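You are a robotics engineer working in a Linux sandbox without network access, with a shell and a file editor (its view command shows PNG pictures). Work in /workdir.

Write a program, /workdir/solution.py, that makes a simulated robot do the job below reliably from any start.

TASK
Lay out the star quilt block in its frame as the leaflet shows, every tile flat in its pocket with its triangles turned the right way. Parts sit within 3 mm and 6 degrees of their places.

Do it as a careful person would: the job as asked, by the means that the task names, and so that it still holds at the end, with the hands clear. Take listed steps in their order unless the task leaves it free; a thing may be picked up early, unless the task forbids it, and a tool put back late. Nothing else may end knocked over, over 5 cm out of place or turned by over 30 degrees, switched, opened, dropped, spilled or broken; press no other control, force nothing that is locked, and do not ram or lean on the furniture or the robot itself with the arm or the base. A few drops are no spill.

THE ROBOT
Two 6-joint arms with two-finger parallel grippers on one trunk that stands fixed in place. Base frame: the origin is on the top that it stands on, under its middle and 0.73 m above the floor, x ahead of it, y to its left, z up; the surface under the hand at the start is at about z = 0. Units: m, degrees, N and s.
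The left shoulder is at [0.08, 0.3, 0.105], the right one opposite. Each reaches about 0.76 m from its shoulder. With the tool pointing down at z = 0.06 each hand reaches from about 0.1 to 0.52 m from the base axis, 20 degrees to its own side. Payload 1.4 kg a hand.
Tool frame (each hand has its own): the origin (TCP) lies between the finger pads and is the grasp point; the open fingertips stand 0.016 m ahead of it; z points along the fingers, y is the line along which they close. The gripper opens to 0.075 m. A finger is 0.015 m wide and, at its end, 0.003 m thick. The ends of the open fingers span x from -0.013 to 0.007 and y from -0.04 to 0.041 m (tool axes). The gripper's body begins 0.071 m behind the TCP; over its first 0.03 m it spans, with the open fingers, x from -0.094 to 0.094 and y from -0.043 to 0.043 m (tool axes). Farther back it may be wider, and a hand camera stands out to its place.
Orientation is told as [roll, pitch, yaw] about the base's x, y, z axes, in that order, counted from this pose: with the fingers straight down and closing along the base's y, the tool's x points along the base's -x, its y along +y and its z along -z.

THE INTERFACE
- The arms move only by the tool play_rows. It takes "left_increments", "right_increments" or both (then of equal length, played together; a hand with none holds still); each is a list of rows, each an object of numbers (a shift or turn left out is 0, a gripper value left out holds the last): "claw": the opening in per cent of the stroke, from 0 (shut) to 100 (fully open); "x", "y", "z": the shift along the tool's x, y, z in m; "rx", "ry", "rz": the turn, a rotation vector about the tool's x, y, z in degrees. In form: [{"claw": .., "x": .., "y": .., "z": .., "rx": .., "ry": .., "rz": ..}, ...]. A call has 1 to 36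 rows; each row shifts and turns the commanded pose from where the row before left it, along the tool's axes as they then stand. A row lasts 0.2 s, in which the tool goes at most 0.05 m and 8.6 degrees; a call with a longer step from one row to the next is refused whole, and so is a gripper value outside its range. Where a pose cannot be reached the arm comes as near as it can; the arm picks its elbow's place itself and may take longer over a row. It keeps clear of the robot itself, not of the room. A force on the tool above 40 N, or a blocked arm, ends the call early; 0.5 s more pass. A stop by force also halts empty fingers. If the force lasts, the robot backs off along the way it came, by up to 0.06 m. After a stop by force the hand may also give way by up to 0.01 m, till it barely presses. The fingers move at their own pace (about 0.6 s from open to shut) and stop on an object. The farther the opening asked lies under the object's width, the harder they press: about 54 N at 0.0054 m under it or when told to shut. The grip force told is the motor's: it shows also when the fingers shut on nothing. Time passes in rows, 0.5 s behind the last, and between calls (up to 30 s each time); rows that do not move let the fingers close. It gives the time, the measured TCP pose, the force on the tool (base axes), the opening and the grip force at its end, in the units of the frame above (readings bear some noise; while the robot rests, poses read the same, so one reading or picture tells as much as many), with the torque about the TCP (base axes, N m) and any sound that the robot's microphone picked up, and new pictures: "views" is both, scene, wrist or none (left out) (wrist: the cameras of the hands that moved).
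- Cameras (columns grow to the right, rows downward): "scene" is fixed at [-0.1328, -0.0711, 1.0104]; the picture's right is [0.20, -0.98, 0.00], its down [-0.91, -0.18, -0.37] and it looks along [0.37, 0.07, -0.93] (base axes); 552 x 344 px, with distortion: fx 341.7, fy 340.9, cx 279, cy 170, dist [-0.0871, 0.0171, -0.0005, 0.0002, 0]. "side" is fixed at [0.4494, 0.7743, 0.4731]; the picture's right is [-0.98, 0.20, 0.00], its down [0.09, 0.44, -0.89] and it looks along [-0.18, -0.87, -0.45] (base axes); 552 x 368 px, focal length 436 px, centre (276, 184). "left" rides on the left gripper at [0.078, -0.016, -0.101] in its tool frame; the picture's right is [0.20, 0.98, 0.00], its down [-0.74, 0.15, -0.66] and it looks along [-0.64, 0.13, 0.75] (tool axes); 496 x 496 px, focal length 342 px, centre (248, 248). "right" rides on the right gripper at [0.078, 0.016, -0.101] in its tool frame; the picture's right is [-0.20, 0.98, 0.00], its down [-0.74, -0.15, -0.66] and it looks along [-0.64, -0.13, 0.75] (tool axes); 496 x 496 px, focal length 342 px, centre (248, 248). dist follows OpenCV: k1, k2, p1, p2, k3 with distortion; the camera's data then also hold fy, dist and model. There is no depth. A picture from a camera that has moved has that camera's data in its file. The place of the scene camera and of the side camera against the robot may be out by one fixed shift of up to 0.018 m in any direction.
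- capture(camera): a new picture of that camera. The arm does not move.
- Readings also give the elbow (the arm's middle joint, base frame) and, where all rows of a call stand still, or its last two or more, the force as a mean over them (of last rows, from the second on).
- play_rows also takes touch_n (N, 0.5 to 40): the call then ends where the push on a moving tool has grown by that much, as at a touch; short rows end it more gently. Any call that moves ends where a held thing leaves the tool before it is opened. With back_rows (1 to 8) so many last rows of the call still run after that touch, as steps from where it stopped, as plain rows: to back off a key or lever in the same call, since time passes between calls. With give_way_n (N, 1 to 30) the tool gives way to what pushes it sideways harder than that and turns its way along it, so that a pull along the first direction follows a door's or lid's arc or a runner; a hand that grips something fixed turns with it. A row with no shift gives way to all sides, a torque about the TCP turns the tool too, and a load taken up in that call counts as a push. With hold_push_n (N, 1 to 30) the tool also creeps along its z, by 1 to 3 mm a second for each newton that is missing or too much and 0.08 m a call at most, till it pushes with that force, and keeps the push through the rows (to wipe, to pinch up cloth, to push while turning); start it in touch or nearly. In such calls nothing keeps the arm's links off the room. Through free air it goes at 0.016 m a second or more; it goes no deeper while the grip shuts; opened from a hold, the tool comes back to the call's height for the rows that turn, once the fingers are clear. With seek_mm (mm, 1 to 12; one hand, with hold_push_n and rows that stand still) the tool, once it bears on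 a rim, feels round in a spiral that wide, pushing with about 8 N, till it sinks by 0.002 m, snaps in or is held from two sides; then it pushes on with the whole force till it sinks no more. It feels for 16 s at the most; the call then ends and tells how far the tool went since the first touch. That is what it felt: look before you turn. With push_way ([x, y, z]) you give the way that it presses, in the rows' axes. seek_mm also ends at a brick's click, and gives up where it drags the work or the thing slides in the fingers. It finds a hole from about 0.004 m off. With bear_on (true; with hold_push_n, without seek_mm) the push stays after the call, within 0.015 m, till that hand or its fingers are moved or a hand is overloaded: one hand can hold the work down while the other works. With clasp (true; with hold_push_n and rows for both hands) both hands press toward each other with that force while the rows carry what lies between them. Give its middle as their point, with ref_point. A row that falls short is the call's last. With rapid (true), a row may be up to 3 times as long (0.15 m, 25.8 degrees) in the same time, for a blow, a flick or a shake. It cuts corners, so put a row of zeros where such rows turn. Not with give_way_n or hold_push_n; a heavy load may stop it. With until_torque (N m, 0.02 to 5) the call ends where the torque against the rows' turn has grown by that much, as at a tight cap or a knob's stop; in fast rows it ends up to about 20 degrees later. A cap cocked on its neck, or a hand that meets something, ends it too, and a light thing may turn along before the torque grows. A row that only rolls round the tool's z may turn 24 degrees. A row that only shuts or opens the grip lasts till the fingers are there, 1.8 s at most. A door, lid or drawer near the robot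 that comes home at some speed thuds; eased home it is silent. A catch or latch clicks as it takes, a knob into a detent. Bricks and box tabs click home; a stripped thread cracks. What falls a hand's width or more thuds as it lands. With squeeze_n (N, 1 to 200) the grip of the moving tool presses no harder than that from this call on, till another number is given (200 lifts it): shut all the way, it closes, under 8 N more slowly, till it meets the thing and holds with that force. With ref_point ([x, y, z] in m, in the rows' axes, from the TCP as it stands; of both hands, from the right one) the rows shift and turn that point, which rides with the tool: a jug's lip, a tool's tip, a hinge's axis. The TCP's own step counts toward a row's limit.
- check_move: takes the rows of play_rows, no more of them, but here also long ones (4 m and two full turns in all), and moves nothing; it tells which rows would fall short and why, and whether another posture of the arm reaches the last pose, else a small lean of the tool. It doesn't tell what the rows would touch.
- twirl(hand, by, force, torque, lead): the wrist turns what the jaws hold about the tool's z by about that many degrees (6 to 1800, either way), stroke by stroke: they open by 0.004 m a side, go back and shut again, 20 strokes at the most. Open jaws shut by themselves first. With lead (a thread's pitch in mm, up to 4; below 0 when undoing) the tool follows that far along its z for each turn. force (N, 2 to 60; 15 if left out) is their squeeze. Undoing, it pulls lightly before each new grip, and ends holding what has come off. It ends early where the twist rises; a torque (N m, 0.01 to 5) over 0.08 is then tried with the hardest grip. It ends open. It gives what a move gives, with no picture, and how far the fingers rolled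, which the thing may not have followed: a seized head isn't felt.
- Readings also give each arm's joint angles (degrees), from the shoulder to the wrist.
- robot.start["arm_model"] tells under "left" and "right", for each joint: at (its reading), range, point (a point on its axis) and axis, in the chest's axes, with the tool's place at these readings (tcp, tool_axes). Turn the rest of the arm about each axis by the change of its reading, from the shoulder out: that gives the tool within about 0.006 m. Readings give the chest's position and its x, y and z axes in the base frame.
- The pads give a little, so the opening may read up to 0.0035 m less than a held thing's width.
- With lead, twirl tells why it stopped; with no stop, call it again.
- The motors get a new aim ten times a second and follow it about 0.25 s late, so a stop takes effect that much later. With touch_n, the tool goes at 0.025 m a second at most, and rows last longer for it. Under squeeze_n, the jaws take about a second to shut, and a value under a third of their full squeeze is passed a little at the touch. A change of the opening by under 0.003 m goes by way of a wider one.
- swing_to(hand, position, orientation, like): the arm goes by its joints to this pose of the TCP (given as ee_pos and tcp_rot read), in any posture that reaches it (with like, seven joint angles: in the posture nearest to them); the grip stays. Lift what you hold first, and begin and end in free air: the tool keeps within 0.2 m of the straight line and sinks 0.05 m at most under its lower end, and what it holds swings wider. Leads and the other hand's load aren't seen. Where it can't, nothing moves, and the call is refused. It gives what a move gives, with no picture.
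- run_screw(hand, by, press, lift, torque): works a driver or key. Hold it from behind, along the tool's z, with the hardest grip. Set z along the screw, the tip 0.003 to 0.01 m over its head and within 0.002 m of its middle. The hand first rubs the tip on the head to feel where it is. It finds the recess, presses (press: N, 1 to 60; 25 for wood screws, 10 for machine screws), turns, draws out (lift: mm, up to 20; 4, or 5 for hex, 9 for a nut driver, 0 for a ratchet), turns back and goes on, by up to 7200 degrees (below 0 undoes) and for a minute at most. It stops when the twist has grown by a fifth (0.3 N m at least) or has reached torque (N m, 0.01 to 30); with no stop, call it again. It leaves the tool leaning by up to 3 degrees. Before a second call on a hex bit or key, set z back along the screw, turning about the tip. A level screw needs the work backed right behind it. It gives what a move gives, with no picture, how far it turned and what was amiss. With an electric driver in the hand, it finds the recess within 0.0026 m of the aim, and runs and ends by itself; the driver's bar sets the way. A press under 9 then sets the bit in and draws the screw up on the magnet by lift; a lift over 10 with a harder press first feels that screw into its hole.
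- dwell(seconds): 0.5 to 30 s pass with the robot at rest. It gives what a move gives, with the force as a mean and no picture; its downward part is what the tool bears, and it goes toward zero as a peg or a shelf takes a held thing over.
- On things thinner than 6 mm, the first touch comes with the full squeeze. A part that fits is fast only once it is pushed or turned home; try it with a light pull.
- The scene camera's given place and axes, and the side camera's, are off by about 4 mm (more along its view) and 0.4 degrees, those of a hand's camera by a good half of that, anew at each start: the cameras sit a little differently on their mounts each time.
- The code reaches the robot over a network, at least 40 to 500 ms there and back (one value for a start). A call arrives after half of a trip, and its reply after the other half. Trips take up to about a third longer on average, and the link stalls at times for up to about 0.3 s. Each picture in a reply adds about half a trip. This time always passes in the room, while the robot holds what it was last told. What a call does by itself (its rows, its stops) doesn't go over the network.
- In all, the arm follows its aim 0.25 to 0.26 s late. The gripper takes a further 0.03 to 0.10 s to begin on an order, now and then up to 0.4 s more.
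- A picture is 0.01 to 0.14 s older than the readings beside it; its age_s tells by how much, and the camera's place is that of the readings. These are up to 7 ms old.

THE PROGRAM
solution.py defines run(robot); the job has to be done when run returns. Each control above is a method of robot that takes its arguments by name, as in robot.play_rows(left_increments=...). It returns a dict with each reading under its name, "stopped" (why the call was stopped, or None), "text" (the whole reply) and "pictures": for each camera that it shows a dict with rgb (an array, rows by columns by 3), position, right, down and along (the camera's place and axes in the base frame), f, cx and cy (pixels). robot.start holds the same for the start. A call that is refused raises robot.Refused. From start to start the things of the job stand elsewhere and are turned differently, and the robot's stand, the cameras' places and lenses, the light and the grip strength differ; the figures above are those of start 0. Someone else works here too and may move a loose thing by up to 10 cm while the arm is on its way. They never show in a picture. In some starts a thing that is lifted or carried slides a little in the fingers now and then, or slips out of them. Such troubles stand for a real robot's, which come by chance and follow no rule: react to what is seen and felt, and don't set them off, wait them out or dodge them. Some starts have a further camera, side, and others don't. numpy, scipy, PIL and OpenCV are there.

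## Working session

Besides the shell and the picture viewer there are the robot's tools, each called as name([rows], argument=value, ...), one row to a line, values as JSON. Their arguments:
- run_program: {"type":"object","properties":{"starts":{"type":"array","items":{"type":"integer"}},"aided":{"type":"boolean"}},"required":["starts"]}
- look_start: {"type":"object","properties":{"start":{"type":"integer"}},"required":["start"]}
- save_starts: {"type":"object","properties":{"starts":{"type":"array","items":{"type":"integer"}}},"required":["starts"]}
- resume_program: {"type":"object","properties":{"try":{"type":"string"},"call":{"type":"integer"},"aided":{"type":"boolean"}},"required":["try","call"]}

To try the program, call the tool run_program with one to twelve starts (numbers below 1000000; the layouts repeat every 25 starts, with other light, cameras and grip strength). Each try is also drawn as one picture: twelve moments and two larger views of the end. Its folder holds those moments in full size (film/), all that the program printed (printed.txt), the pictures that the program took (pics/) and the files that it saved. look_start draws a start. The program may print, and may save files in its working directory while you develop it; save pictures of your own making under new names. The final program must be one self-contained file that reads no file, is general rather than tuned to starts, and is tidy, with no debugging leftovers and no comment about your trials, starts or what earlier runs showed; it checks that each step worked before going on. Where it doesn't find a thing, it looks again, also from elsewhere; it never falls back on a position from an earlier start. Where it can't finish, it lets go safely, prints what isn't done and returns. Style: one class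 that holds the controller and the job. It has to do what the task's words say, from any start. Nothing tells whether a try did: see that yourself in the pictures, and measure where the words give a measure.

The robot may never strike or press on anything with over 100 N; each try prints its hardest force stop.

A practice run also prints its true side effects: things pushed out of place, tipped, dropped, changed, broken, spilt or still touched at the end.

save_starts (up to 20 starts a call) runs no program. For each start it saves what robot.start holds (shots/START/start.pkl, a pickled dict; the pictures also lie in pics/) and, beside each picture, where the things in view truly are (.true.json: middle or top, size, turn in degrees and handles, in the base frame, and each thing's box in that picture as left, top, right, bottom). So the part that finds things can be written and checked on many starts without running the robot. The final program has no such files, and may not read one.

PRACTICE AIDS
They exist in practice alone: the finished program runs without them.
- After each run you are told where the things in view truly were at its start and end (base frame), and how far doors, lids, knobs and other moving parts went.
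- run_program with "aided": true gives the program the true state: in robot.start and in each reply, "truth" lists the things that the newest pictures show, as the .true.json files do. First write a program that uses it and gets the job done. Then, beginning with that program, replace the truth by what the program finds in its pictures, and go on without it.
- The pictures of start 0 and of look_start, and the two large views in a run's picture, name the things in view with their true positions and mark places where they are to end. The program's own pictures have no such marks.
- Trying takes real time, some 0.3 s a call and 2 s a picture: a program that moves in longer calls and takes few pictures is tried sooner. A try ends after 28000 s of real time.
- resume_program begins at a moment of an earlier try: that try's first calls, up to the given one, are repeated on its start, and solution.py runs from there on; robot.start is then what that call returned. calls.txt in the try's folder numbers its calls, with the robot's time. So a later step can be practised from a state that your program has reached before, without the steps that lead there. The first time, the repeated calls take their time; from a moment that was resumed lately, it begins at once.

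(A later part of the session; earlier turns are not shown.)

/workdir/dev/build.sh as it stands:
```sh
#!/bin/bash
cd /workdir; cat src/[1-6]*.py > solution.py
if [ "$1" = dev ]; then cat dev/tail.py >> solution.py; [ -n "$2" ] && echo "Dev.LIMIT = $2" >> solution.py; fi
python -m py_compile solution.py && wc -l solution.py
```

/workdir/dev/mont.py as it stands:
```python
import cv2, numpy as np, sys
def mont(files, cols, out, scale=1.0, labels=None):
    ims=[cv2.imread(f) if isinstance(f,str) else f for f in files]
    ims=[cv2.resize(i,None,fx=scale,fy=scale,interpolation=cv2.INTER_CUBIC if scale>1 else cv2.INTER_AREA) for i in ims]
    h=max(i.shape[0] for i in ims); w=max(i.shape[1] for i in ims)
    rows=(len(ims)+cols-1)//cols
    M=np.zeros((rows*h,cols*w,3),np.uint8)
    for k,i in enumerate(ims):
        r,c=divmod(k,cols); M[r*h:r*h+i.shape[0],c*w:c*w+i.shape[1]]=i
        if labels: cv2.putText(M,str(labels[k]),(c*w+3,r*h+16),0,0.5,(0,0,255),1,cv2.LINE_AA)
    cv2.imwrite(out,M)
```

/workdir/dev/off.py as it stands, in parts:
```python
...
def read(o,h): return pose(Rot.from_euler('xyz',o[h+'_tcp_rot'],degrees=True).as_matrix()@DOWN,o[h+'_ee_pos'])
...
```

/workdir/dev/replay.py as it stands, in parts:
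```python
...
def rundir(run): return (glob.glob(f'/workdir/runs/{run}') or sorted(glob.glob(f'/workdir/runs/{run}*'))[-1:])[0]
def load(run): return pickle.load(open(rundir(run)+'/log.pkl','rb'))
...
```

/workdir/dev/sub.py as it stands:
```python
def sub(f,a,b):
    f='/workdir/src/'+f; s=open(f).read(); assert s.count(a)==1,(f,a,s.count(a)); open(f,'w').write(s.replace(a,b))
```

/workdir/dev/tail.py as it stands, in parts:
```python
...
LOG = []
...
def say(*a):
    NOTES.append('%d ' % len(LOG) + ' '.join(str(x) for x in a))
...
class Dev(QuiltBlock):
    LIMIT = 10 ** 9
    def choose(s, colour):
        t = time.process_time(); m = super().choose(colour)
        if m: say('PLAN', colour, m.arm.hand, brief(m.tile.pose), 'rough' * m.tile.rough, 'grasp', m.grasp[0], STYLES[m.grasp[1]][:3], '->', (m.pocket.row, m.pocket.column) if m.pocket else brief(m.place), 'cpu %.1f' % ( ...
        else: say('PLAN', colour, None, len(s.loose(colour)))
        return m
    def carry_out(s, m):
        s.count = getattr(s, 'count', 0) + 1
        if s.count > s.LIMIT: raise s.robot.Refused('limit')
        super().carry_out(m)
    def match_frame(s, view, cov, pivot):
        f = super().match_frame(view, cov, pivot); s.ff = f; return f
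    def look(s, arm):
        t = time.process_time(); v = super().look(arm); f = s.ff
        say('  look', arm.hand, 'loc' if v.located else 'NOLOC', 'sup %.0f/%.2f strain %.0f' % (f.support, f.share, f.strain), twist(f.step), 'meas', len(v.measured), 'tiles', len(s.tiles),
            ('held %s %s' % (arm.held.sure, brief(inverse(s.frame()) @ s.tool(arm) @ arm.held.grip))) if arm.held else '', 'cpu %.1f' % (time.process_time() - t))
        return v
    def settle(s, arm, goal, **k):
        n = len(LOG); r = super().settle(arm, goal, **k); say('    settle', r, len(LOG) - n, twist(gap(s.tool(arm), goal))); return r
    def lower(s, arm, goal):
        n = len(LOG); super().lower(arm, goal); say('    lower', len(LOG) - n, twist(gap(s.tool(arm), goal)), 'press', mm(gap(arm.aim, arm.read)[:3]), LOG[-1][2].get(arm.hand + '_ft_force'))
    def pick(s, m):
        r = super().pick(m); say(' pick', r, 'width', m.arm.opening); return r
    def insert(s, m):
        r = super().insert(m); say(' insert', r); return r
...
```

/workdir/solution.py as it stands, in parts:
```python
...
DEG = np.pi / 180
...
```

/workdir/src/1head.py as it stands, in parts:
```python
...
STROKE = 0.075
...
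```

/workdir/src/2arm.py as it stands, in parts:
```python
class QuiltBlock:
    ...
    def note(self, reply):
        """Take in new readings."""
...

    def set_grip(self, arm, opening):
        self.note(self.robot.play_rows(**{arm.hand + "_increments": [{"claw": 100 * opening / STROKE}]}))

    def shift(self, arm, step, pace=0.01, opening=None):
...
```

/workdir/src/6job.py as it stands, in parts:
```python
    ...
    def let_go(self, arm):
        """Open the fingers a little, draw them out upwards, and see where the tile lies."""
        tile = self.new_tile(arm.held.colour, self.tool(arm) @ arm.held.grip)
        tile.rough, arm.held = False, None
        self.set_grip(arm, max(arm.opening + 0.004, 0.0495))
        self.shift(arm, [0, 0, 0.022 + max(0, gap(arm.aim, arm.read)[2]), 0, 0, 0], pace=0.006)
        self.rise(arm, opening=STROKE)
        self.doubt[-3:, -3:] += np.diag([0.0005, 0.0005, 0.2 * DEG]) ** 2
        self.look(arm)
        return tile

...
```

```bash
cd /workdir/dev && cat > t40.py <<'E'
from replay import *
for run,idx in (('011_start45',564),('011_start45',590),('011_start32',258),('011_start32',281),('011_start32',416),('011_start33',109),('011_start33',141)):
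    L=load(run); print('==',run,idx)
    notes=[l.rstrip() for l in open(rundir(run)+'/notes.txt') if l[0].isdigit() and idx-8<=int(l.split()[0])<=idx]
    print('\n'.join(n[:170] for n in notes))
    for i in range(idx-8,idx):
        n,k,o=L[i]
        h=[x for x in ('left','right') if x+'_increments' in k or k.get('camera')==x][0]
        if n=='play_rows':
            rows=k[h+'_increments']; d=np.sum([[r.get(c,0) for c in 'xyz'] for r in rows],0)*1000
            print(i,h,len(rows),d,rows[0].get('claw'),'|',np.array(o[h+'_ee_pos'])*1000,o[h+'_tcp_rot'],o[h+'_width'],o[h+'_ft_force'])
        else: print(i,n)
E
python t40.py
```

```text
== 011_start45 564
556     settle True 2 [ 0.1 -0.8 -0.7 -0.1  0.1  0.3]
557     settle True 1 [-0.4  0.5 -0.8  0.2 -0.   0.2]
558   look left loc sup 109/0.95 strain 1 [ 0.2 -0.6 -0.2 -0.1 -0.   0. ] meas 1 tiles 15 held True (-78.6 78.9 41.1 y89.9 t0.1) cpu 0.2
559     lower 1 [-1.  -0.3  0.6  0.  -0.  -0.1] press [ -6.9   3.6 -10.6] [0.0, -0.2, 1.8]
560   look left loc sup 76/0.86 strain 1 [ 0.1 -0.2 -0.3 -0.1 -0.   0. ] meas 0 tiles 15 held True (-78.0 79.3 29.0 y90.2 t0.8) cpu 0.1
564   look left loc sup 181/0.93 strain 10 [ 1.   1.5  0.4  0.2  0.  -0.5] meas 4 tiles 16  cpu 0.3
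564  let go (-78.0 79.5 29.0 y0.2 t0.0) seated known
564  insert True
564 PLAN green right (387.1 -79.0 19.4 y174.9 t0.0)  grasp 2 (-10, 0, 0) -> (0, 3) cpu 0.1
556 left 2 [-0.96  1.53 16.62] None | [223.2 189.2  56.9] [-4.5, 2.1, -87.8] 0.0429 [0.1, -1.0, 0.5]
557 capture
558 left 5 [-0.16  1.06 13.02] None | [223.9 189.6  44.2] [-4.4, 2.0, -87.7] 0.0429 [0.0, -0.2, 1.8]
559 capture
560 left 1 [0 0 0] 66.0 | [222.4 189.9  44.1] [-4.6, 2.1, -87.7] 0.0502 [0.4, 0.3, -0.3]
561 left 4 [  0.21  -1.92 -21.91] None | [223.1 189.4  63. ] [-4.6, 2.1, -87.8] 0.0502 [0.1, 0.3, -0.9]
562 left 2 [  0.2   -1.83 -20.86] 100.0 | [222.5 189.5  84.9] [-4.8, 2.3, -87.4] 0.0749 [-0.8, 0.8, -3.5]
563 capture
== 011_start45 590
583     settle True 2 [ 0.  -0.8  1.4  0.1 -0.1  0. ]
584   look right loc sup 35/0.69 strain 0 [ 0.1  0.3  0.1  0.  -0.1  0.1] meas 1 tiles 15 held True (78.4 -78.4 38.7 y179.8 t0.5) cpu 0.2
585     lower 1 [-0.2 -0.7  0.2  0.4 -0.   0.2] press [-1.5  2.7  0.1] [-0.6, 0.9, 0.4]
586   look right loc sup 38/0.77 strain 1 [ 0.3  0.   0.1 -0.  -0.1  0. ] meas 1 tiles 15 held True (78.5 -78.2 28.7 y179.5 t0.5) cpu 0.2
590   look right loc sup 41/0.69 strain 1 [ 0.   0.5  0.6 -0.   0.   0.2] meas 2 tiles 16  cpu 0.2
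590  let go (78.8 -79.1 29.0 y0.0 t0.0) seated known
590  insert True
590 PLAN green left (168.3 415.7 19.0 y-40.5 t0.0) rough grasp 1 (0, 0, 0) -> (0, 0) cpu 0.0
582 right 1 [ 0.87 -1.04  1.8 ] None | [377.5  28.4  57.8] [3.2, -11.2, -0.9] 0.0429 [0.0, 1.1, 1.6]
583 capture
584 right 4 [ 2.01 -0.86 10.45] None | [377.9  28.5  47.9] [3.3, -11.2, -0.9] 0.0429 [-0.6, 0.9, 0.4]
585 capture
586 right 1 [0 0 0] 66.0 | [377.9  26.   47.1] [2.9, -11.8, -0.9] 0.0502 [1.4, 2.2, 1.2]
587 right 4 [ -4.42   1.2  -21.52] None | [379.5  26.9  67.5] [3.2, -12.1, -1.0] 0.0502 [-2.9, -2.6, -1.7]
588 right 2 [ -3.93   1.07 -19.14] 100.0 | [380.1  27.1  89.7] [3.5, -12.0, -1.1] 0.0749 [-1.1, -1.4, -0.8]
589 capture
== 011_start32 258
251     settle True 2 [-0.  -0.3 -1.1 -0.4  0.1 -0.2]
252   look right loc sup 80/0.89 strain 2 [-0.5  0.  -0.1 -0.   0.1 -0.1] meas 0 tiles 15 held True (-25.8 79.2 41.4 y-179.6 t0.4) cpu 0.2
253     lower 1 [-0.7  0.3  0.1 -0.3 -0.1 -0.4] press [-0.4  0.5  3.7] [-1.4, -0.1, 2.7]
254   look right loc sup 69/0.91 strain 0 [ 0.1  0.3  0.2  0.  -0.  -0. ] meas 1 tiles 15 held True (-25.7 78.3 28.9 y-179.7 t0.4) cpu 0.1
258   look right loc sup 85/0.83 strain 7 [ 1.6 -0.3  0.1  0.1 -0.1 -0.4] meas 4 tiles 16  cpu 0.2
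258  let go (-25.6 78.1 29.0 y-179.7 t0.0) seated known
258  insert True
258 PLAN gold right (216.4 -33.9 19.1 y86.2 t0.0) rough grasp 0 (0, 0, 0) -> (3, 1) cpu 0.1
250 right 1 [0.67 0.46 2.56] None | [ 272.  -111.2   57.7] [-1.9, -3.3, 89.5] 0.043 [-1.6, 1.3, 0.4]
251 capture
252 right 5 [ 0.85  0.63 13.38] None | [ 272.3 -111.8   45.1] [-1.8, -3.2, 89.5] 0.043 [-1.4, -0.1, 2.7]
253 capture
254 right 1 [0 0 0] 66.0 | [ 271.6 -111.9   44.3] [-1.7, -3.3, 89.5] 0.05 [-0.6, 0.4, 0.5]
255 right 5 [ -1.25  -0.72 -24.88] None | [ 271.2 -112.4   63.9] [-1.5, -3.1, 89.5] 0.05 [-0.7, -0.1, -1.0]
256 right 2 [ -1.04  -0.6  -20.77] 100.0 | [ 272.  -112.1   85. ] [-1.3, -2.9, 89.5] 0.075 [-1.4, -1.9, -2.5]
257 capture
== 011_start32 281
273     settle True 1 [ 0.4 -0.3 -4.   0.4  0.3 -0. ]
274     settle True 1 [ 0.2  0.4 -2.3 -0.2  0.3  0.1]
275   look right loc sup 102/0.93 strain 4 [-0.4  1.   0.1  0.1 -0.   0.1] meas 1 tiles 15 held True (-78.8 25.2 42.5 y-0.2 t0.3) cpu 0.1
276     lower 1 [-0.5  0.6 -0.2 -0.2  0.2  0.3] press [-0.3  0.6  3.1] [-0.1, 0.9, 2.1]
277   look right loc sup 87/0.95 strain 0 [-0.   0.2  0.   0.  -0.  -0. ] meas 1 tiles 15 held True (-78.1 25.6 29.1 y-0.3 t0.5) cpu 0.1
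281   look right loc sup 168/0.95 strain 5 [-0.4 -1.7  0.4 -0.1  0.2  0.3] meas 2 tiles 16  cpu 0.2
281  let go (-78.0 25.8 29.0 y-0.2 t0.0) seated known
281  insert True
281 PLAN gold right (128.3 -446.1 15.9 y126.2 t10.2)  grasp 2 (10, 0, 0) -> (2, 3) cpu 0.1
273 right 2 [ 0.08 -1.21 19.95] None | [ 221.6 -166.3   58.6] [3.1, -1.6, -1.3] 0.043 [-2.5, -3.0, -0.5]
274 capture
275 right 5 [ 0.23 -0.2  14.47] None | [ 222.2 -165.8   45.2] [3.2, -1.5, -1.5] 0.043 [-0.1, 0.9, 2.1]
276 capture
277 right 1 [0 0 0] 66.0 | [ 223.  -164.5   45.1] [3.6, -1.7, -1.5] 0.05 [0.6, 0.2, 1.2]
278 right 5 [ -0.52   1.31 -24.99] None | [ 220.8 -165.3   64.7] [3.3, -1.2, -1.4] 0.05 [-0.3, -0.3, -1.6]
279 right 2 [ -0.42   1.05 -20.09] 100.0 | [ 221.3 -165.8   84.8] [3.2, -1.0, -1.4] 0.075 [0.5, 0.2, -1.3]
280 capture
== 011_start32 416
408     settle True 2 [ 0.4 -0.1  1.3 -0.1 -0.1 -0. ]
409   look right loc sup 49/0.89 strain 4 [ 0.1  1.2  0.7  0.  -0.1  0.2] meas 2 tiles 15 held True (78.1 -79.6 38.2 y89.8 t0.4) cpu 0.2
411     lower 2 [ 0.4  0.6 -0.3  0.4  0.3  0.2] press [-2.2  1.5  6.6] [-0.1, -0.4, 5.3]
412   look right loc sup 46/0.88 strain 1 [ 0.   0.1 -0.3 -0.  -0.  -0. ] meas 1 tiles 15 held True (78.3 -79.5 29.4 y89.6 t0.3) cpu 0.2
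416   look right loc sup 57/0.88 strain 1 [ 0.7  0.2  0.4  0.  -0.1  0.1] meas 2 tiles 16  cpu 0.1
416  let go (78.8 -79.4 29.0 y0.1 t0.0) seated known
416  insert True
416 PLAN green right (288.0 21.7 20.1 y-4.4 t0.0)  grasp 1 (0, 0, 0) -> (0, 0) cpu 0.1
408 capture
409 right 4 [ 1.96  0.03 10.02] None | [ 381.6 -278.    50.1] [2.1, -13.0, -0.3] 0.043 [0.8, 0.7, 3.7]
410 right 2 [1.2  0.13 4.44] None | [ 380.8 -277.9   45.7] [2.1, -13.0, -0.4] 0.043 [-0.1, -0.4, 5.3]
411 capture
412 right 1 [0 0 0] 66.0 | [ 381.3 -278.3   45.3] [1.9, -13.2, -0.3] 0.05 [0.4, 0.4, 2.4]
413 right 5 [ -6.3    0.9  -27.47] None | [ 381.8 -279.3   64.7] [1.9, -12.6, -0.5] 0.05 [-0.3, 0.6, -1.3]
414 right 2 [ -4.49   0.64 -19.61] 100.0 | [ 381.1 -279.8   85.7] [1.9, -12.7, -0.5] 0.075 [2.7, 1.2, -0.8]
415 capture
== 011_start33 109
101     settle True 1 [-1.   0.3 -4.9 -0.2  0.4 -0.4]
102     settle True 1 [ 0.5 -0.1 -1.   0.3  0.4  0.7]
103   look left loc sup 132/0.85 strain 1 [ 0.1 -0.5  0.1 -0.   0.   0. ] meas 1 tiles 15 held True (-26.7 26.6 40.9 y-0.6 t0.5) cpu 0.1
104     lower 1 [ 0.9 -0.6 -0.2  0.2  0.3  0.5] press [0.6 0.  2.2] [0.5, -1.1, 2.0]
105   look left loc sup 128/0.86 strain 1 [-0.   0.  -0.1  0.   0.   0.1] meas 2 tiles 15 held True (-27.1 26.7 29.6 y-0.7 t0.7) cpu 0.1
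109   look left loc sup 169/0.87 strain 1 [-1.   0.2  0.3  0.1  0.1 -0.1] meas 2 tiles 16  cpu 0.2
109  let go (-26.8 26.7 29.0 y-0.5 t0.0) seated known
109  insert True
109 PLAN blue right (305.6 -282.0 19.0 y0.0 t0.0) rough grasp 3 (-10, 0, 0) -> (1, 2) cpu 0.0
101 left 3 [ 0.23 -0.72 20.88] None | [280.2 134.3  56.2] [2.5, 2.1, -0.4] 0.0429 [0.0, -0.9, 3.1]
102 capture
103 left 5 [-0.84 -0.77 12.86] None | [279.8 134.5  44.6] [2.6, 2.2, -0.3] 0.0429 [0.5, -1.1, 2.0]
104 capture
105 left 1 [0 0 0] 66.0 | [279.1 135.6  43.8] [3.1, 2.4, -0.4] 0.0499 [-0.8, 1.2, 0.9]
106 left 4 [  1.01   1.05 -23.32] None | [279.8 134.9  61.3] [2.8, 2.6, -0.3] 0.0499 [0.6, -0.2, -1.1]
107 left 2 [  0.98   1.02 -22.61] 100.0 | [280.5 135.3  84.6] [2.9, 2.7, -0.3] 0.0749 [-0.2, -0.5, -2.5]
108 capture
== 011_start33 141
134     settle True 5 [ 0.  -0.5 -0.5 -0.2  0.1 -0. ]
135   look right loc sup 137/0.92 strain 1 [-0.6  0.6 -0.   0.   0.   0.1] meas 1 tiles 15 held True (26.6 -26.6 41.0 y179.6 t0.4) cpu 0.2
136     lower 1 [-0.2  0.8 -0.5 -0.6  0.2  0.4] press [ 0.8  0.3 -0. ] [0.9, 1.6, 0.4]
137   look right loc sup 131/0.95 strain 1 [-0.2 -0.1 -0.7 -0.1  0.  -0. ] meas 2 tiles 15 held True (26.7 -26.4 30.1 y179.4 t1.2) cpu 0.2
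141   look right loc sup 180/0.90 strain 2 [-0.9  0.6  0.4  0.1 -0.   0.1] meas 3 tiles 16  cpu 0.2
141  let go (26.3 -26.6 29.0 y-179.9 t0.0) seated known
141  insert True
141 PLAN gold right (232.5 -149.8 23.9 y3.0 t0.0)  grasp 0 (0, 0, 0) -> (2, 3) cpu 0.2
133 right 1 [1.25 0.46 1.18] None | [333.   68.9  61.2] [0.6, -11.1, 90.8] 0.0429 [5.9, 7.8, 2.7]
134 capture
135 right 5 [ 2.35 -0.02 12.81] None | [332.9  68.8  49.7] [0.5, -11.4, 90.8] 0.0429 [0.9, 1.6, 0.4]
136 capture
137 right 1 [0 0 0] 66.0 | [334.1  68.9  50. ] [0.4, -11.6, 90.9] 0.0499 [0.3, 1.4, 0.8]
138 right 4 [ -4.44   0.28 -21.81] None | [334.1  68.5  72.2] [0.4, -11.7, 90.9] 0.0499 [-1.5, -1.1, -1.1]
139 right 1 [ -2.7    0.17 -13.29] 100.0 | [333.4  69.5  87.7] [0.4, -11.6, 91.0] 0.0749 [-1.9, -2.8, -1.2]
140 capture
```

```bash
cd /workdir && ls runs/006_start13 runs/007_start13 runs/004_start13 runs/003_start13 runs/011_start45 | head -80; ls runs/006_start13/film | head -30; cat runs/006_start13/printed.txt | tail -20
```

```text
runs/003_start13:
pics

runs/004_start13:
calls.txt
film
film.png
log.pkl
pics
printed.txt
solution.py

runs/006_start13:
calls.txt
film
film.png
log.pkl
pics
printed.txt
solution.py

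runs/007_start13:
calls.txt
film
film.png
log.pkl
pics
printed.txt
solution.py

runs/011_start45:
calls.txt
film
film.png
log.pkl
notes.txt
pics
printed.txt
solution.py
00_0s.png
01_5s.png
02_10s.png
03_24s.png
04_31s.png
05_36s.png
06_41s.png
07_47s.png
08_54s.png
09_66s.png
10_71s.png
11_72s.png
chest axes: [[1.0, 0.0, 0.0], [0.0, 1.0, 0.0], [0.0, 0.0, 1.0]]
back read-cmd [  0.2  -1.3 -57.6] F [2.2, -2.6, 25.7] None
z0.030 read-cmd [163.8 -32.1  10.5] F [-8.0, 0.7, 21.0] None
z0.020 read-cmd [172.3 -32.9  18.7] F [-10.1, 1.1, 24.1] None
z0.015 read-cmd [174.  -33.7  21.9] F [-11.7, 1.4, 25.8] None
z0.010 read-cmd [193.3 -32.9  26.9] F [-3.1, 0.5, 19.2] None
z0.005 read-cmd [196.4 -32.3  29. ] F [-2.8, 1.3, 24.3] None
z0.000 read-cmd [197.1 -32.6  33.3] F [-4.2, -0.1, 24.9] None
z-0.005 read-cmd [199.5 -32.9  34.3] F [-5.8, 0.3, 27.1] None
z-0.010 read-cmd [202.4 -33.   37.7] F [-8.2, -2.3, 26.7] None
z-0.020 read-cmd [209.1 -32.4  44. ] F [-7.9, -1.8, 29.0] None
z-0.030 read-cmd [214.9 -33.3  50. ] F [-8.7, -1.1, 31.2] None
3
right_joint angles: [54.8, 15.1, 0.0, 127.7, 14.0, 134.0, -25.9]
right_elbow: [0.111, -0.2282, 0.36]
right joints allow a turn about the tool's z of: [150.0, -100.0]
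chest position: [-0.0001, -0.0, 0.105]
chest axes: [[1.0, 0.0, 0.0003], [0.0, 1.0, -0.0001], [-0.0003, 0.0001, 1.0]]
stops so far: 1
up read-cmd [179.9 -27.9  -2.5] F [5.5, -1.7, 4.8] None
```

View /workdir/runs/006_start13/film.png

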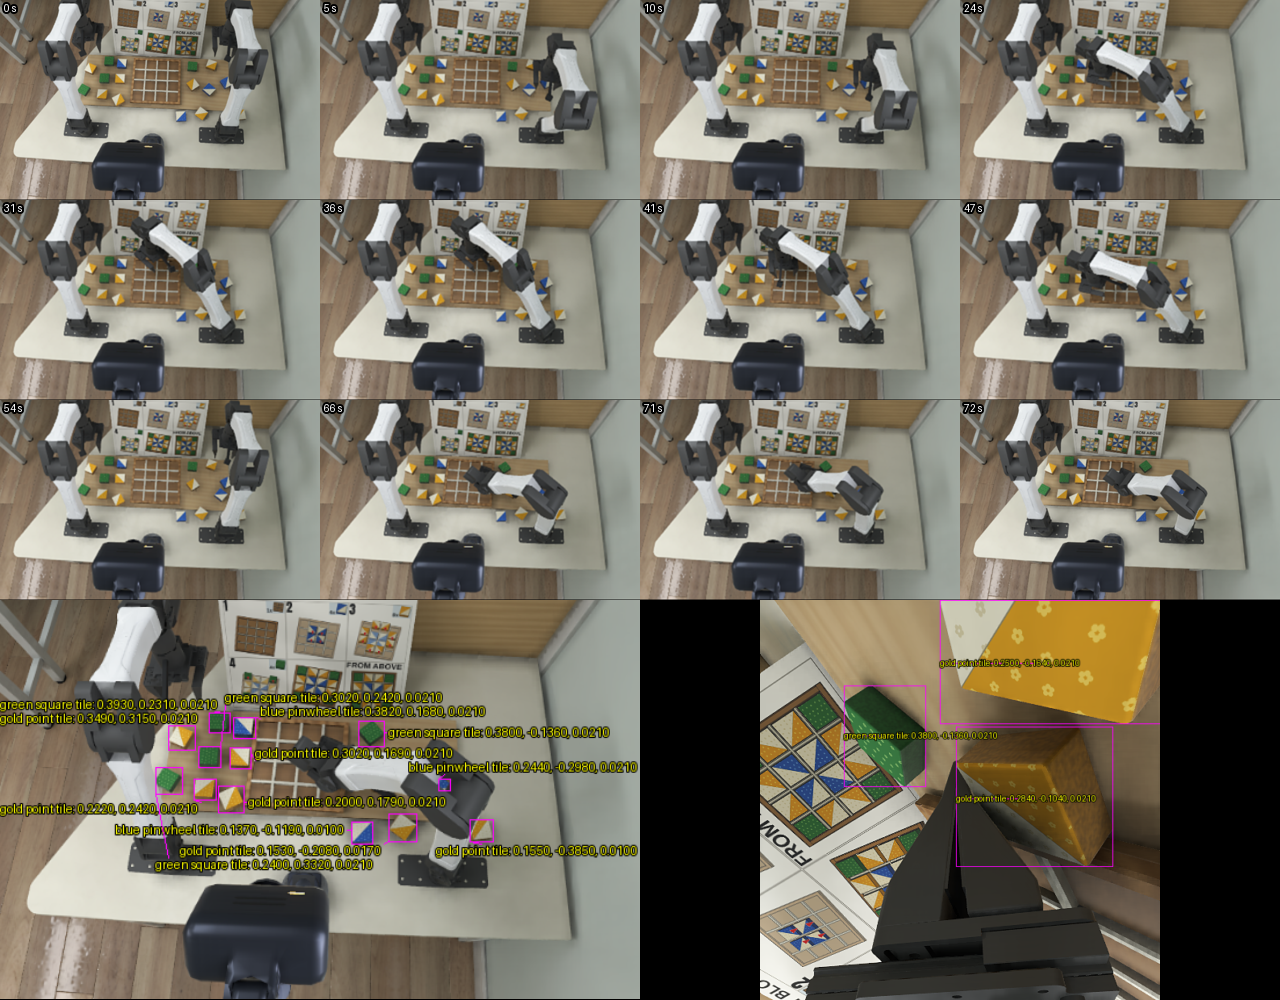

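View /workdir/runs/011_start45/film.png

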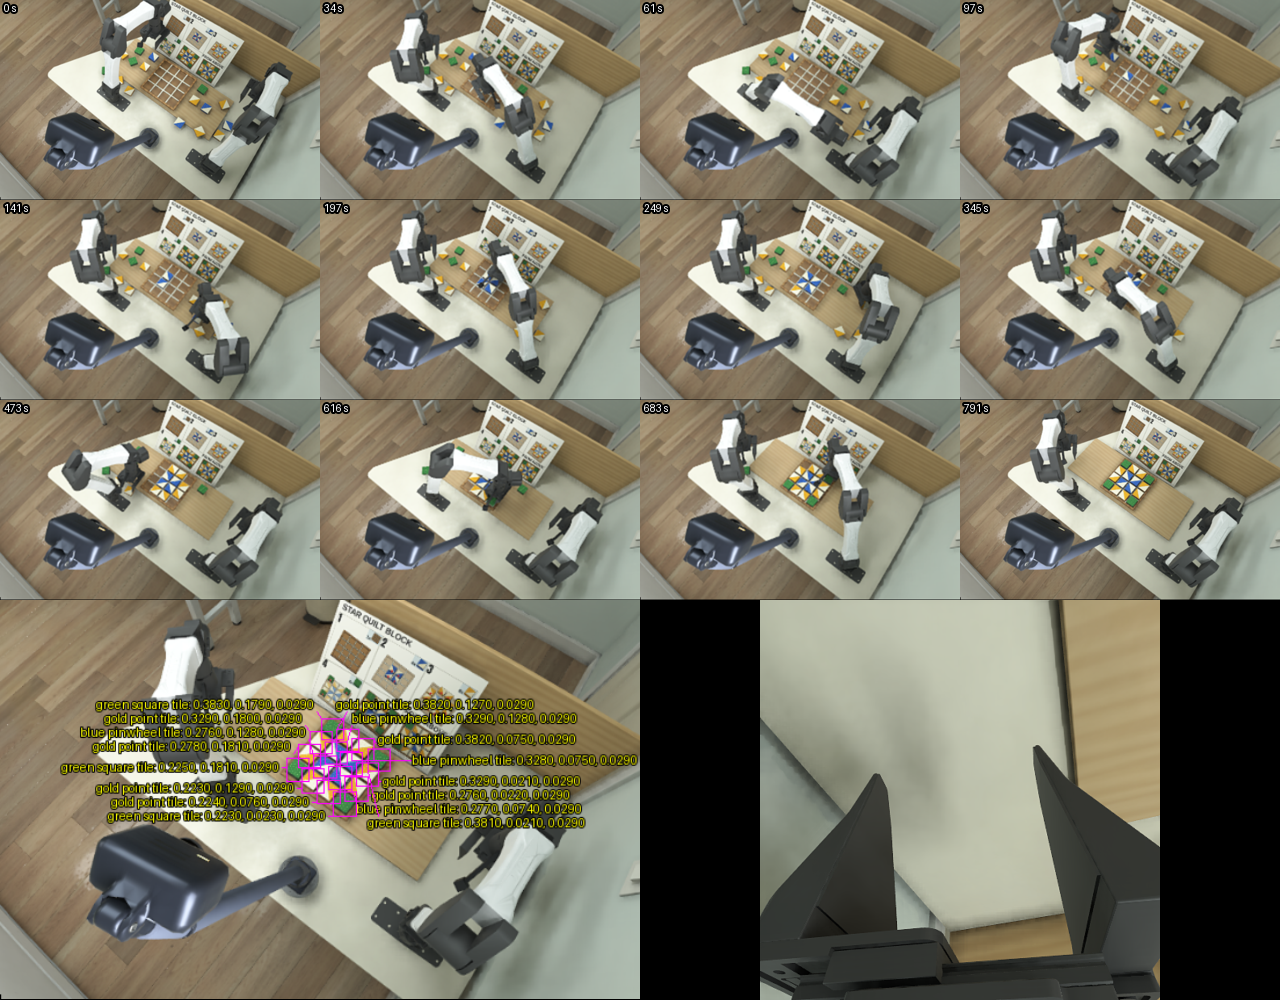

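```bash
cd /workdir && sed -n 100,110p runs/011_start33/calls.txt | cut -c1-150; cat > dev/exp_open.py <<'E'
import numpy as np
def run(robot):
    H = HAND
    def show(tag, o):
        print(tag, np.round(np.array(o[H+'_ee_pos'])*1000,1), o[H+'_tcp_rot'], o[H+'_width'], o[H+'_finger_force'], o['clock'])
    show('start', robot.start)
    for rows in PLAN:
        show(str(rows), robot.play_rows(**{H+'_increments': [{'claw': 100*w/0.075} for w in rows]}))
E
(echo "HAND='left'; PLAN=[[0.047]]"; cat dev/exp_open.py) > solution.py
```

```text
100 151.5 s play_rows
101 153.0 s play_rows
102 153.4 s capture
103 155.6 s play_rows
104 156.0 s capture
105 157.6 s play_rows
106 159.3 s play_rows
107 160.8 s play_rows
108 161.1 s capture
109 161.9 s check_move
110 165.4 s play_rows
```

resume_program(try="011_start33", call=104)

```text
start 33: the program ran to its end; ended at 158 s after 1 calls; force stops 0; side effects: star blue3 is still touched; picture: runs/012_start33/film.png
truly, at the start (base frame, m): blue pinwheel tile middle [0.222, -0.068, 0.021], turned -5.0 degrees; blue pinwheel tile middle [0.319, -0.201, 0.021], turned 134.0 degrees; blue pinwheel tile middle [0.317, -0.299, 0.01], turned -50.0 degrees; blue pinwheel tile middle [0.382, 0.268, 0.021], turned -91.0 degrees; gold point tile middle [0.222, 0.342, 0.021], turned 0.0 degrees; gold point tile middle [0.457, -0.17, 0.016], turned 52.0 degrees; gold point tile middle [0.222, 0.268, 0.021], turned -93.0 degrees; gold point tile middle [0.302, -0.068, 0.021], turned 2.0 degrees; gold point tile middle [0.2, -0.269, 0.016], turned -112.0 degrees; gold point tile middle [0.222, -0.142, 0.021], turned -176.0 degrees; gold point tile middle [0.284, 0.438, 0.021], turned 169.0 degrees; gold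 point tile middle [0.302, 0.268, 0.021], turned -89.0 degrees; green square tile middle [0.396, 0.367, 0.021], turned -158.0 degrees; green square tile middle [0.382, -0.068, 0.021], turned 177.0 degrees; green square tile middle [0.302, 0.342, 0.021], turned -178.0 degrees; green square tile middle [0.193, 0.409, 0.021], turned -176.0 degrees
truly, at the end (base frame, m): blue pinwheel tile middle [0.328, 0.126, 0.029], turned 90.0 degrees; blue pinwheel tile middle [0.276, 0.073, 0.029], turned -90.0 degrees; blue pinwheel tile middle [0.317, -0.299, 0.01], turned -50.0 degrees; blue pinwheel tile middle [0.275, 0.127, 0.029], turned 180.0 degrees; gold point tile middle [0.222, 0.342, 0.021], turned 0.0 degrees; gold point tile middle [0.457, -0.17, 0.016], turned 52.0 degrees; gold point tile middle [0.222, 0.268, 0.021], turned -93.0 degrees; gold point tile middle [0.302, -0.068, 0.021], turned 2.0 degrees; gold point tile middle [0.2, -0.269, 0.016], turned -112.0 degrees; gold point tile middle [0.222, -0.142, 0.021], turned -176.0 degrees; gold point tile middle [0.284, 0.438, 0.021], turned 169.0 degrees; gold point tile middle [0.302, 0.268, 0.021], turned -89.0 degrees; green square tile middle [0.396, 0.367, 0.021], turned -158.0 degrees; green square tile middle [0.382, -0.068, 0.021], turned 177.0 degrees; green square tile middle [0.302, 0.342, 0.021], turned -178.0 degrees; green square tile middle [0.193, 0.409, 0.021], turned -176.0 degrees
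start [279.8 134.2  44.5] [2.6, 2.2, -0.3] 0.0429 56.7 156.0
[0.047] [279.3 135.3  43.9] [3.0, 2.4, -0.4] 0.047 0.1 157.5
```

```bash
cd /workdir && (echo "HAND='left'; PLAN=[[0.034],[0.038],[0.0415],[0.045],[0.0485]]"; cat dev/exp_open.py) > solution.py; cd dev; python - <<'E'
from replay import *
L=load('011_start33')
for i in (102,104,108):
    print(i,[(t['centre'],t['yaw']) if 'yaw' in t else t['centre'] for t in L[i][2]['truth'] if 'blue' in t['name']])
E
```

```text
102 [([0.328, 0.127, 0.029], 90.0), ([0.276, 0.074, 0.029], -90.0), ([0.317, -0.299, 0.01], -50.0), ([0.275, 0.127, 0.041], 179.0)]
104 [([0.328, 0.127, 0.029], 90.0), ([0.276, 0.074, 0.029], -90.0), ([0.317, -0.299, 0.01], -50.0), ([0.275, 0.127, 0.029], 179.0)]
108 [([0.328, 0.126, 0.029], 90.0), ([0.276, 0.073, 0.029], -90.0), ([0.317, -0.299, 0.01], -50.0), ([0.275, 0.127, 0.029], 179.0)]
```

resume_program(try="011_start33", call=104)

```text
start 33: the program ran to its end; ended at 163 s after 5 calls; force stops 0; side effects: none; picture: runs/013_start33/film.png
truly, at the start (base frame, m): blue pinwheel tile middle [0.222, -0.068, 0.021], turned -5.0 degrees; blue pinwheel tile middle [0.319, -0.201, 0.021], turned 134.0 degrees; blue pinwheel tile middle [0.317, -0.299, 0.01], turned -50.0 degrees; blue pinwheel tile middle [0.382, 0.268, 0.021], turned -91.0 degrees; gold point tile middle [0.222, 0.342, 0.021], turned 0.0 degrees; gold point tile middle [0.457, -0.17, 0.016], turned 52.0 degrees; gold point tile middle [0.222, 0.268, 0.021], turned -93.0 degrees; gold point tile middle [0.302, -0.068, 0.021], turned 2.0 degrees; gold point tile middle [0.2, -0.269, 0.016], turned -112.0 degrees; gold point tile middle [0.222, -0.142, 0.021], turned -176.0 degrees; gold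 point tile middle [0.284, 0.438, 0.021], turned 169.0 degrees; gold point tile middle [0.302, 0.268, 0.021], turned -89.0 degrees; green square tile middle [0.396, 0.367, 0.021], turned -158.0 degrees; green square tile middle [0.382, -0.068, 0.021], turned 177.0 degrees; green square tile middle [0.302, 0.342, 0.021], turned -178.0 degrees; green square tile middle [0.193, 0.409, 0.021], turned -176.0 degrees
truly, at the end (base frame, m): blue pinwheel tile middle [0.328, 0.127, 0.029], turned 90.0 degrees; blue pinwheel tile middle [0.276, 0.073, 0.029], turned -90.0 degrees; blue pinwheel tile middle [0.317, -0.299, 0.01], turned -50.0 degrees; blue pinwheel tile middle [0.275, 0.127, 0.029], turned 180.0 degrees; gold point tile middle [0.222, 0.342, 0.021], turned 0.0 degrees; gold point tile middle [0.457, -0.17, 0.016], turned 52.0 degrees; gold point tile middle [0.222, 0.268, 0.021], turned -93.0 degrees; gold point tile middle [0.302, -0.068, 0.021], turned 2.0 degrees; gold point tile middle [0.2, -0.269, 0.016], turned -112.0 degrees; gold point tile middle [0.222, -0.142, 0.021], turned -176.0 degrees; gold point tile middle [0.284, 0.438, 0.021], turned 169.0 degrees; gold point tile middle [0.302, 0.268, 0.021], turned -89.0 degrees; green square tile middle [0.396, 0.367, 0.021], turned -158.0 degrees; green square tile middle [0.382, -0.068, 0.021], turned 177.0 degrees; green square tile middle [0.302, 0.342, 0.021], turned -178.0 degrees; green square tile middle [0.193, 0.409, 0.021], turned -176.0 degrees
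start [279.9 134.3  44.6] [2.6, 2.2, -0.3] 0.0429 57.0 156.0
[0.034] [279.9 134.3  44.6] [2.6, 2.2, -0.3] 0.0429 56.9 157.3
[0.038] [279.7 134.1  44.7] [2.7, 2.2, -0.4] 0.0431 35.5 158.9
[0.0415] [279.9 134.2  44.6] [2.6, 2.2, -0.4] 0.0435 13.5 160.0
[0.045] [280.  134.4  43.7] [2.6, 2.4, -0.3] 0.045 0.2 161.3
[0.0485] [279.6 134.4  43. ] [2.7, 2.3, -0.3] 0.048 0.1 163.0
```

```bash
cd /workdir && (echo "HAND='left'; PLAN=[[0.038,0.0415,0.045,0.0482]]"; cat dev/exp_open.py) > solution.py
```

```text
(no output)
```

resume_program(try="011_start33", call=104)

```text
start 33: the program ran to its end; ended at 158 s after 1 calls; force stops 0; side effects: none; picture: runs/014_start33/film.png
truly, at the start (base frame, m): blue pinwheel tile middle [0.222, -0.068, 0.021], turned -5.0 degrees; blue pinwheel tile middle [0.319, -0.201, 0.021], turned 134.0 degrees; blue pinwheel tile middle [0.317, -0.299, 0.01], turned -50.0 degrees; blue pinwheel tile middle [0.382, 0.268, 0.021], turned -91.0 degrees; gold point tile middle [0.222, 0.342, 0.021], turned 0.0 degrees; gold point tile middle [0.457, -0.17, 0.016], turned 52.0 degrees; gold point tile middle [0.222, 0.268, 0.021], turned -93.0 degrees; gold point tile middle [0.302, -0.068, 0.021], turned 2.0 degrees; gold point tile middle [0.2, -0.269, 0.016], turned -112.0 degrees; gold point tile middle [0.222, -0.142, 0.021], turned -176.0 degrees; gold point tile middle [0.284, 0.438, 0.021], turned 169.0 degrees; gold point tile middle [0.302, 0.268, 0.021], turned -89.0 degrees; green square tile middle [0.396, 0.367, 0.021], turned -158.0 degrees; green square tile middle [0.382, -0.068, 0.021], turned 177.0 degrees; green square tile middle [0.302, 0.342, 0.021], turned -178.0 degrees; green square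 tile middle [0.193, 0.409, 0.021], turned -176.0 degrees
truly, at the end (base frame, m): blue pinwheel tile middle [0.328, 0.127, 0.029], turned 90.0 degrees; blue pinwheel tile middle [0.276, 0.073, 0.029], turned -90.0 degrees; blue pinwheel tile middle [0.317, -0.299, 0.01], turned -50.0 degrees; blue pinwheel tile middle [0.275, 0.127, 0.029], turned 180.0 degrees; gold point tile middle [0.222, 0.342, 0.021], turned 0.0 degrees; gold point tile middle [0.457, -0.17, 0.016], turned 52.0 degrees; gold point tile middle [0.222, 0.268, 0.021], turned -93.0 degrees; gold point tile middle [0.302, -0.068, 0.021], turned 2.0 degrees; gold point tile middle [0.2, -0.269, 0.016], turned -112.0 degrees; gold point tile middle [0.222, -0.142, 0.021], turned -176.0 degrees; gold point tile middle [0.284, 0.438, 0.021], turned 169.0 degrees; gold point tile middle [0.302, 0.268, 0.021], turned -89.0 degrees; green square tile middle [0.396, 0.367, 0.021], turned -158.0 degrees; green square tile middle [0.382, -0.068, 0.021], turned 177.0 degrees; green square tile middle [0.302, 0.342, 0.021], turned -178.0 degrees; green square tile middle [0.193, 0.409, 0.021], turned -176.0 degrees
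start [279.9 134.3  44.6] [2.6, 2.2, -0.3] 0.0429 57.0 156.0
[0.038, 0.0415, 0.045, 0.0482] [279.3 134.4  43.5] [2.7, 2.4, -0.2] 0.0483 0.0 158.3
```

```bash
cd /workdir/dev && cat sub.py && python - <<'E'
from sub import sub
sub('2arm.py','''    def set_grip(self, arm, opening):
        self.note(self.robot.play_rows(**{arm.hand + "_increments": [{"claw": 100 * opening / STROKE}]}))
''','''    def set_grip(self, arm, *openings):
        rows = [{"claw": 100 * float(opening) / STROKE} for opening in openings]
        self.note(self.robot.play_rows(**{arm.hand + "_increments": rows}))
''')
sub('6job.py','''        """Open the fingers a little, draw them out upwards, and see where the tile lies."""''',
'''        """Ease the fingers open, so that they don't spring against the neighbours, draw them out upwards,
        and see where the tile lies."""''')
sub('6job.py','''        self.set_grip(arm, max(arm.opening + 0.004, 0.0495))
''','''        self.set_grip(arm, *arm.opening + np.linspace(-0.005, 0.0053, 4))
''')
E
grep -n "" ../runs/011_start32/notes.txt | sed -n '/^[0-9]*:45[0-9] /,/^[0-9]*:470 /p' | cut -c1-200 | head -30; cat brief.py
```

```text
def sub(f,a,b):
    f='/workdir/src/'+f; s=open(f).read(); assert s.count(a)==1,(f,a,s.count(a)); open(f,'w').write(s.replace(a,b))
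261:454   look left NOLOC sup 12/0.85 strain 2 [-1.1  4.7 -3.2  0.4  0.4  0.1] meas 1 tiles 16  cpu 1.0
262:454  pick False width 0.075
263:454 PLAN green left (387.4 53.3 17.7 y114.7 t0.0)  grasp 3 (0, 0, 0) -> (3, 0) cpu 0.1
264:457   look left NOLOC sup 0/0.00 strain 0 [-0.  0. -0.  0.  0.  0.] meas 1 tiles 16  cpu 0.3
265:458     settle True 1 [ 0.3  0.7 -0.3  0.1  0.1 -0. ]
266:459   look left NOLOC sup 0/0.00 strain 0 [ 0. -0.  0.  0.  0.  0.] meas 1 tiles 16  cpu 0.1
267:462     settle True 3 [-1.2 -1.  -1.1 -0.   0.1 -0.4]
268:465  pick True width 0.043
269:467 STOPPED stopped in row 12 (left hand): the held thing left the tool; the commanded pose is now the measured one
270:467  insert False
271:467 PLAN green None 0
272:470 PLAN green right (346.5 33.9 19.0 y-104.9 t0.0) rough grasp 1 (-10, 0, 0) -> (3, 0) cpu 0.0
"""brief.py RUN: only the unusual events of each try of a run."""
import sys,glob,re
for f in sorted(glob.glob(f'/workdir/runs/{sys.argv[1]}*/notes.txt')):
    lines=open(f).read().split('\n'); print('==',f.split('/')[-2],'looks',sum(' look ' in l for l in lines),'calls',lines[-2].split()[0])
    block=[];out=[]
    def flush():
        if not block: return
        t=' '.join(block); low=sum(' lower ' in l for l in block); looks=sum(' look ' in l for l in block)
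        tags=[k for k in('pick False','insert False','STOPPED','SHORT','UNKNOWN','held False','Traceback') if k in t]
        if low>1: tags.append('lower x%d'%low)
        if looks>9: tags.append('looks %d'%looks)
        if 'insert' not in t and 'pick True' in t: tags.append('staged')
        if tags or 'None' in block[0] or 'FRAME' in block[0]: print(re.sub(r' cpu.*','',block[0])[:130],tags)
    for l in lines:
        if ' PLAN ' in l or ' FRAME ' in l: flush(); block=[l]
        elif block: block.append(l)
    flush()
```

```bash
cd /workdir/dev && python - <<'E'
s=open('tail.py').read()
s=s.replace('''    LIMIT = 10 ** 9
''','''    LIMIT = 10 ** 9
    DROPS = 0
    dice = np.random.default_rng(5)
    def play(s, arm, path, pace=0.03, opening=None):
        if s.DROPS and arm.held and pace == 0.03 and opening is None and getattr(s, 'dropped', 0) < 7:
            rows = s.rows(arm.aim, path, pace, 7.5 * DEG)
            if 3 < len(rows) < 31 and np.random.default_rng(int(abs(arm.read[0, 3]) * 1e4) + len(LOG)).random() < s.DROPS:
                k = int(len(rows) * np.random.default_rng(len(LOG)).random() ** 0.6)
                rows += [{'x': 0}] * 5; rows = [dict(r) for r in rows]
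                rows[k]['claw'] = 75; rows[k + 3]['claw'] = 40
                arm.aim, arm.parked = path[-1], False
                s.dropped = getattr(s, 'dropped', 0) + 1
                r = s.robot.play_rows(**{arm.hand + '_increments': rows}); s.note(r); say('  INJECTED DROP', k, len(rows) - 5)
                if r['stopped']: arm.aim = arm.read
                return not r['stopped']
        return super().play(arm, path, pace, opening)
''')
open('tail.py','w').write(s)
E
sed -i "s/'held False','Traceback'/'held False','Traceback','INJECTED'/" brief.py
./build.sh dev && echo "Dev.DROPS = 0.35" >> ../solution.py && tail -3 ../solution.py
```

```text
1459 solution.py
    finally:
        pickle.dump(LOG, open('log.pkl', 'wb')); open('notes.txt', 'w').write('\n'.join(NOTES) + '\n')
Dev.DROPS = 0.35
```

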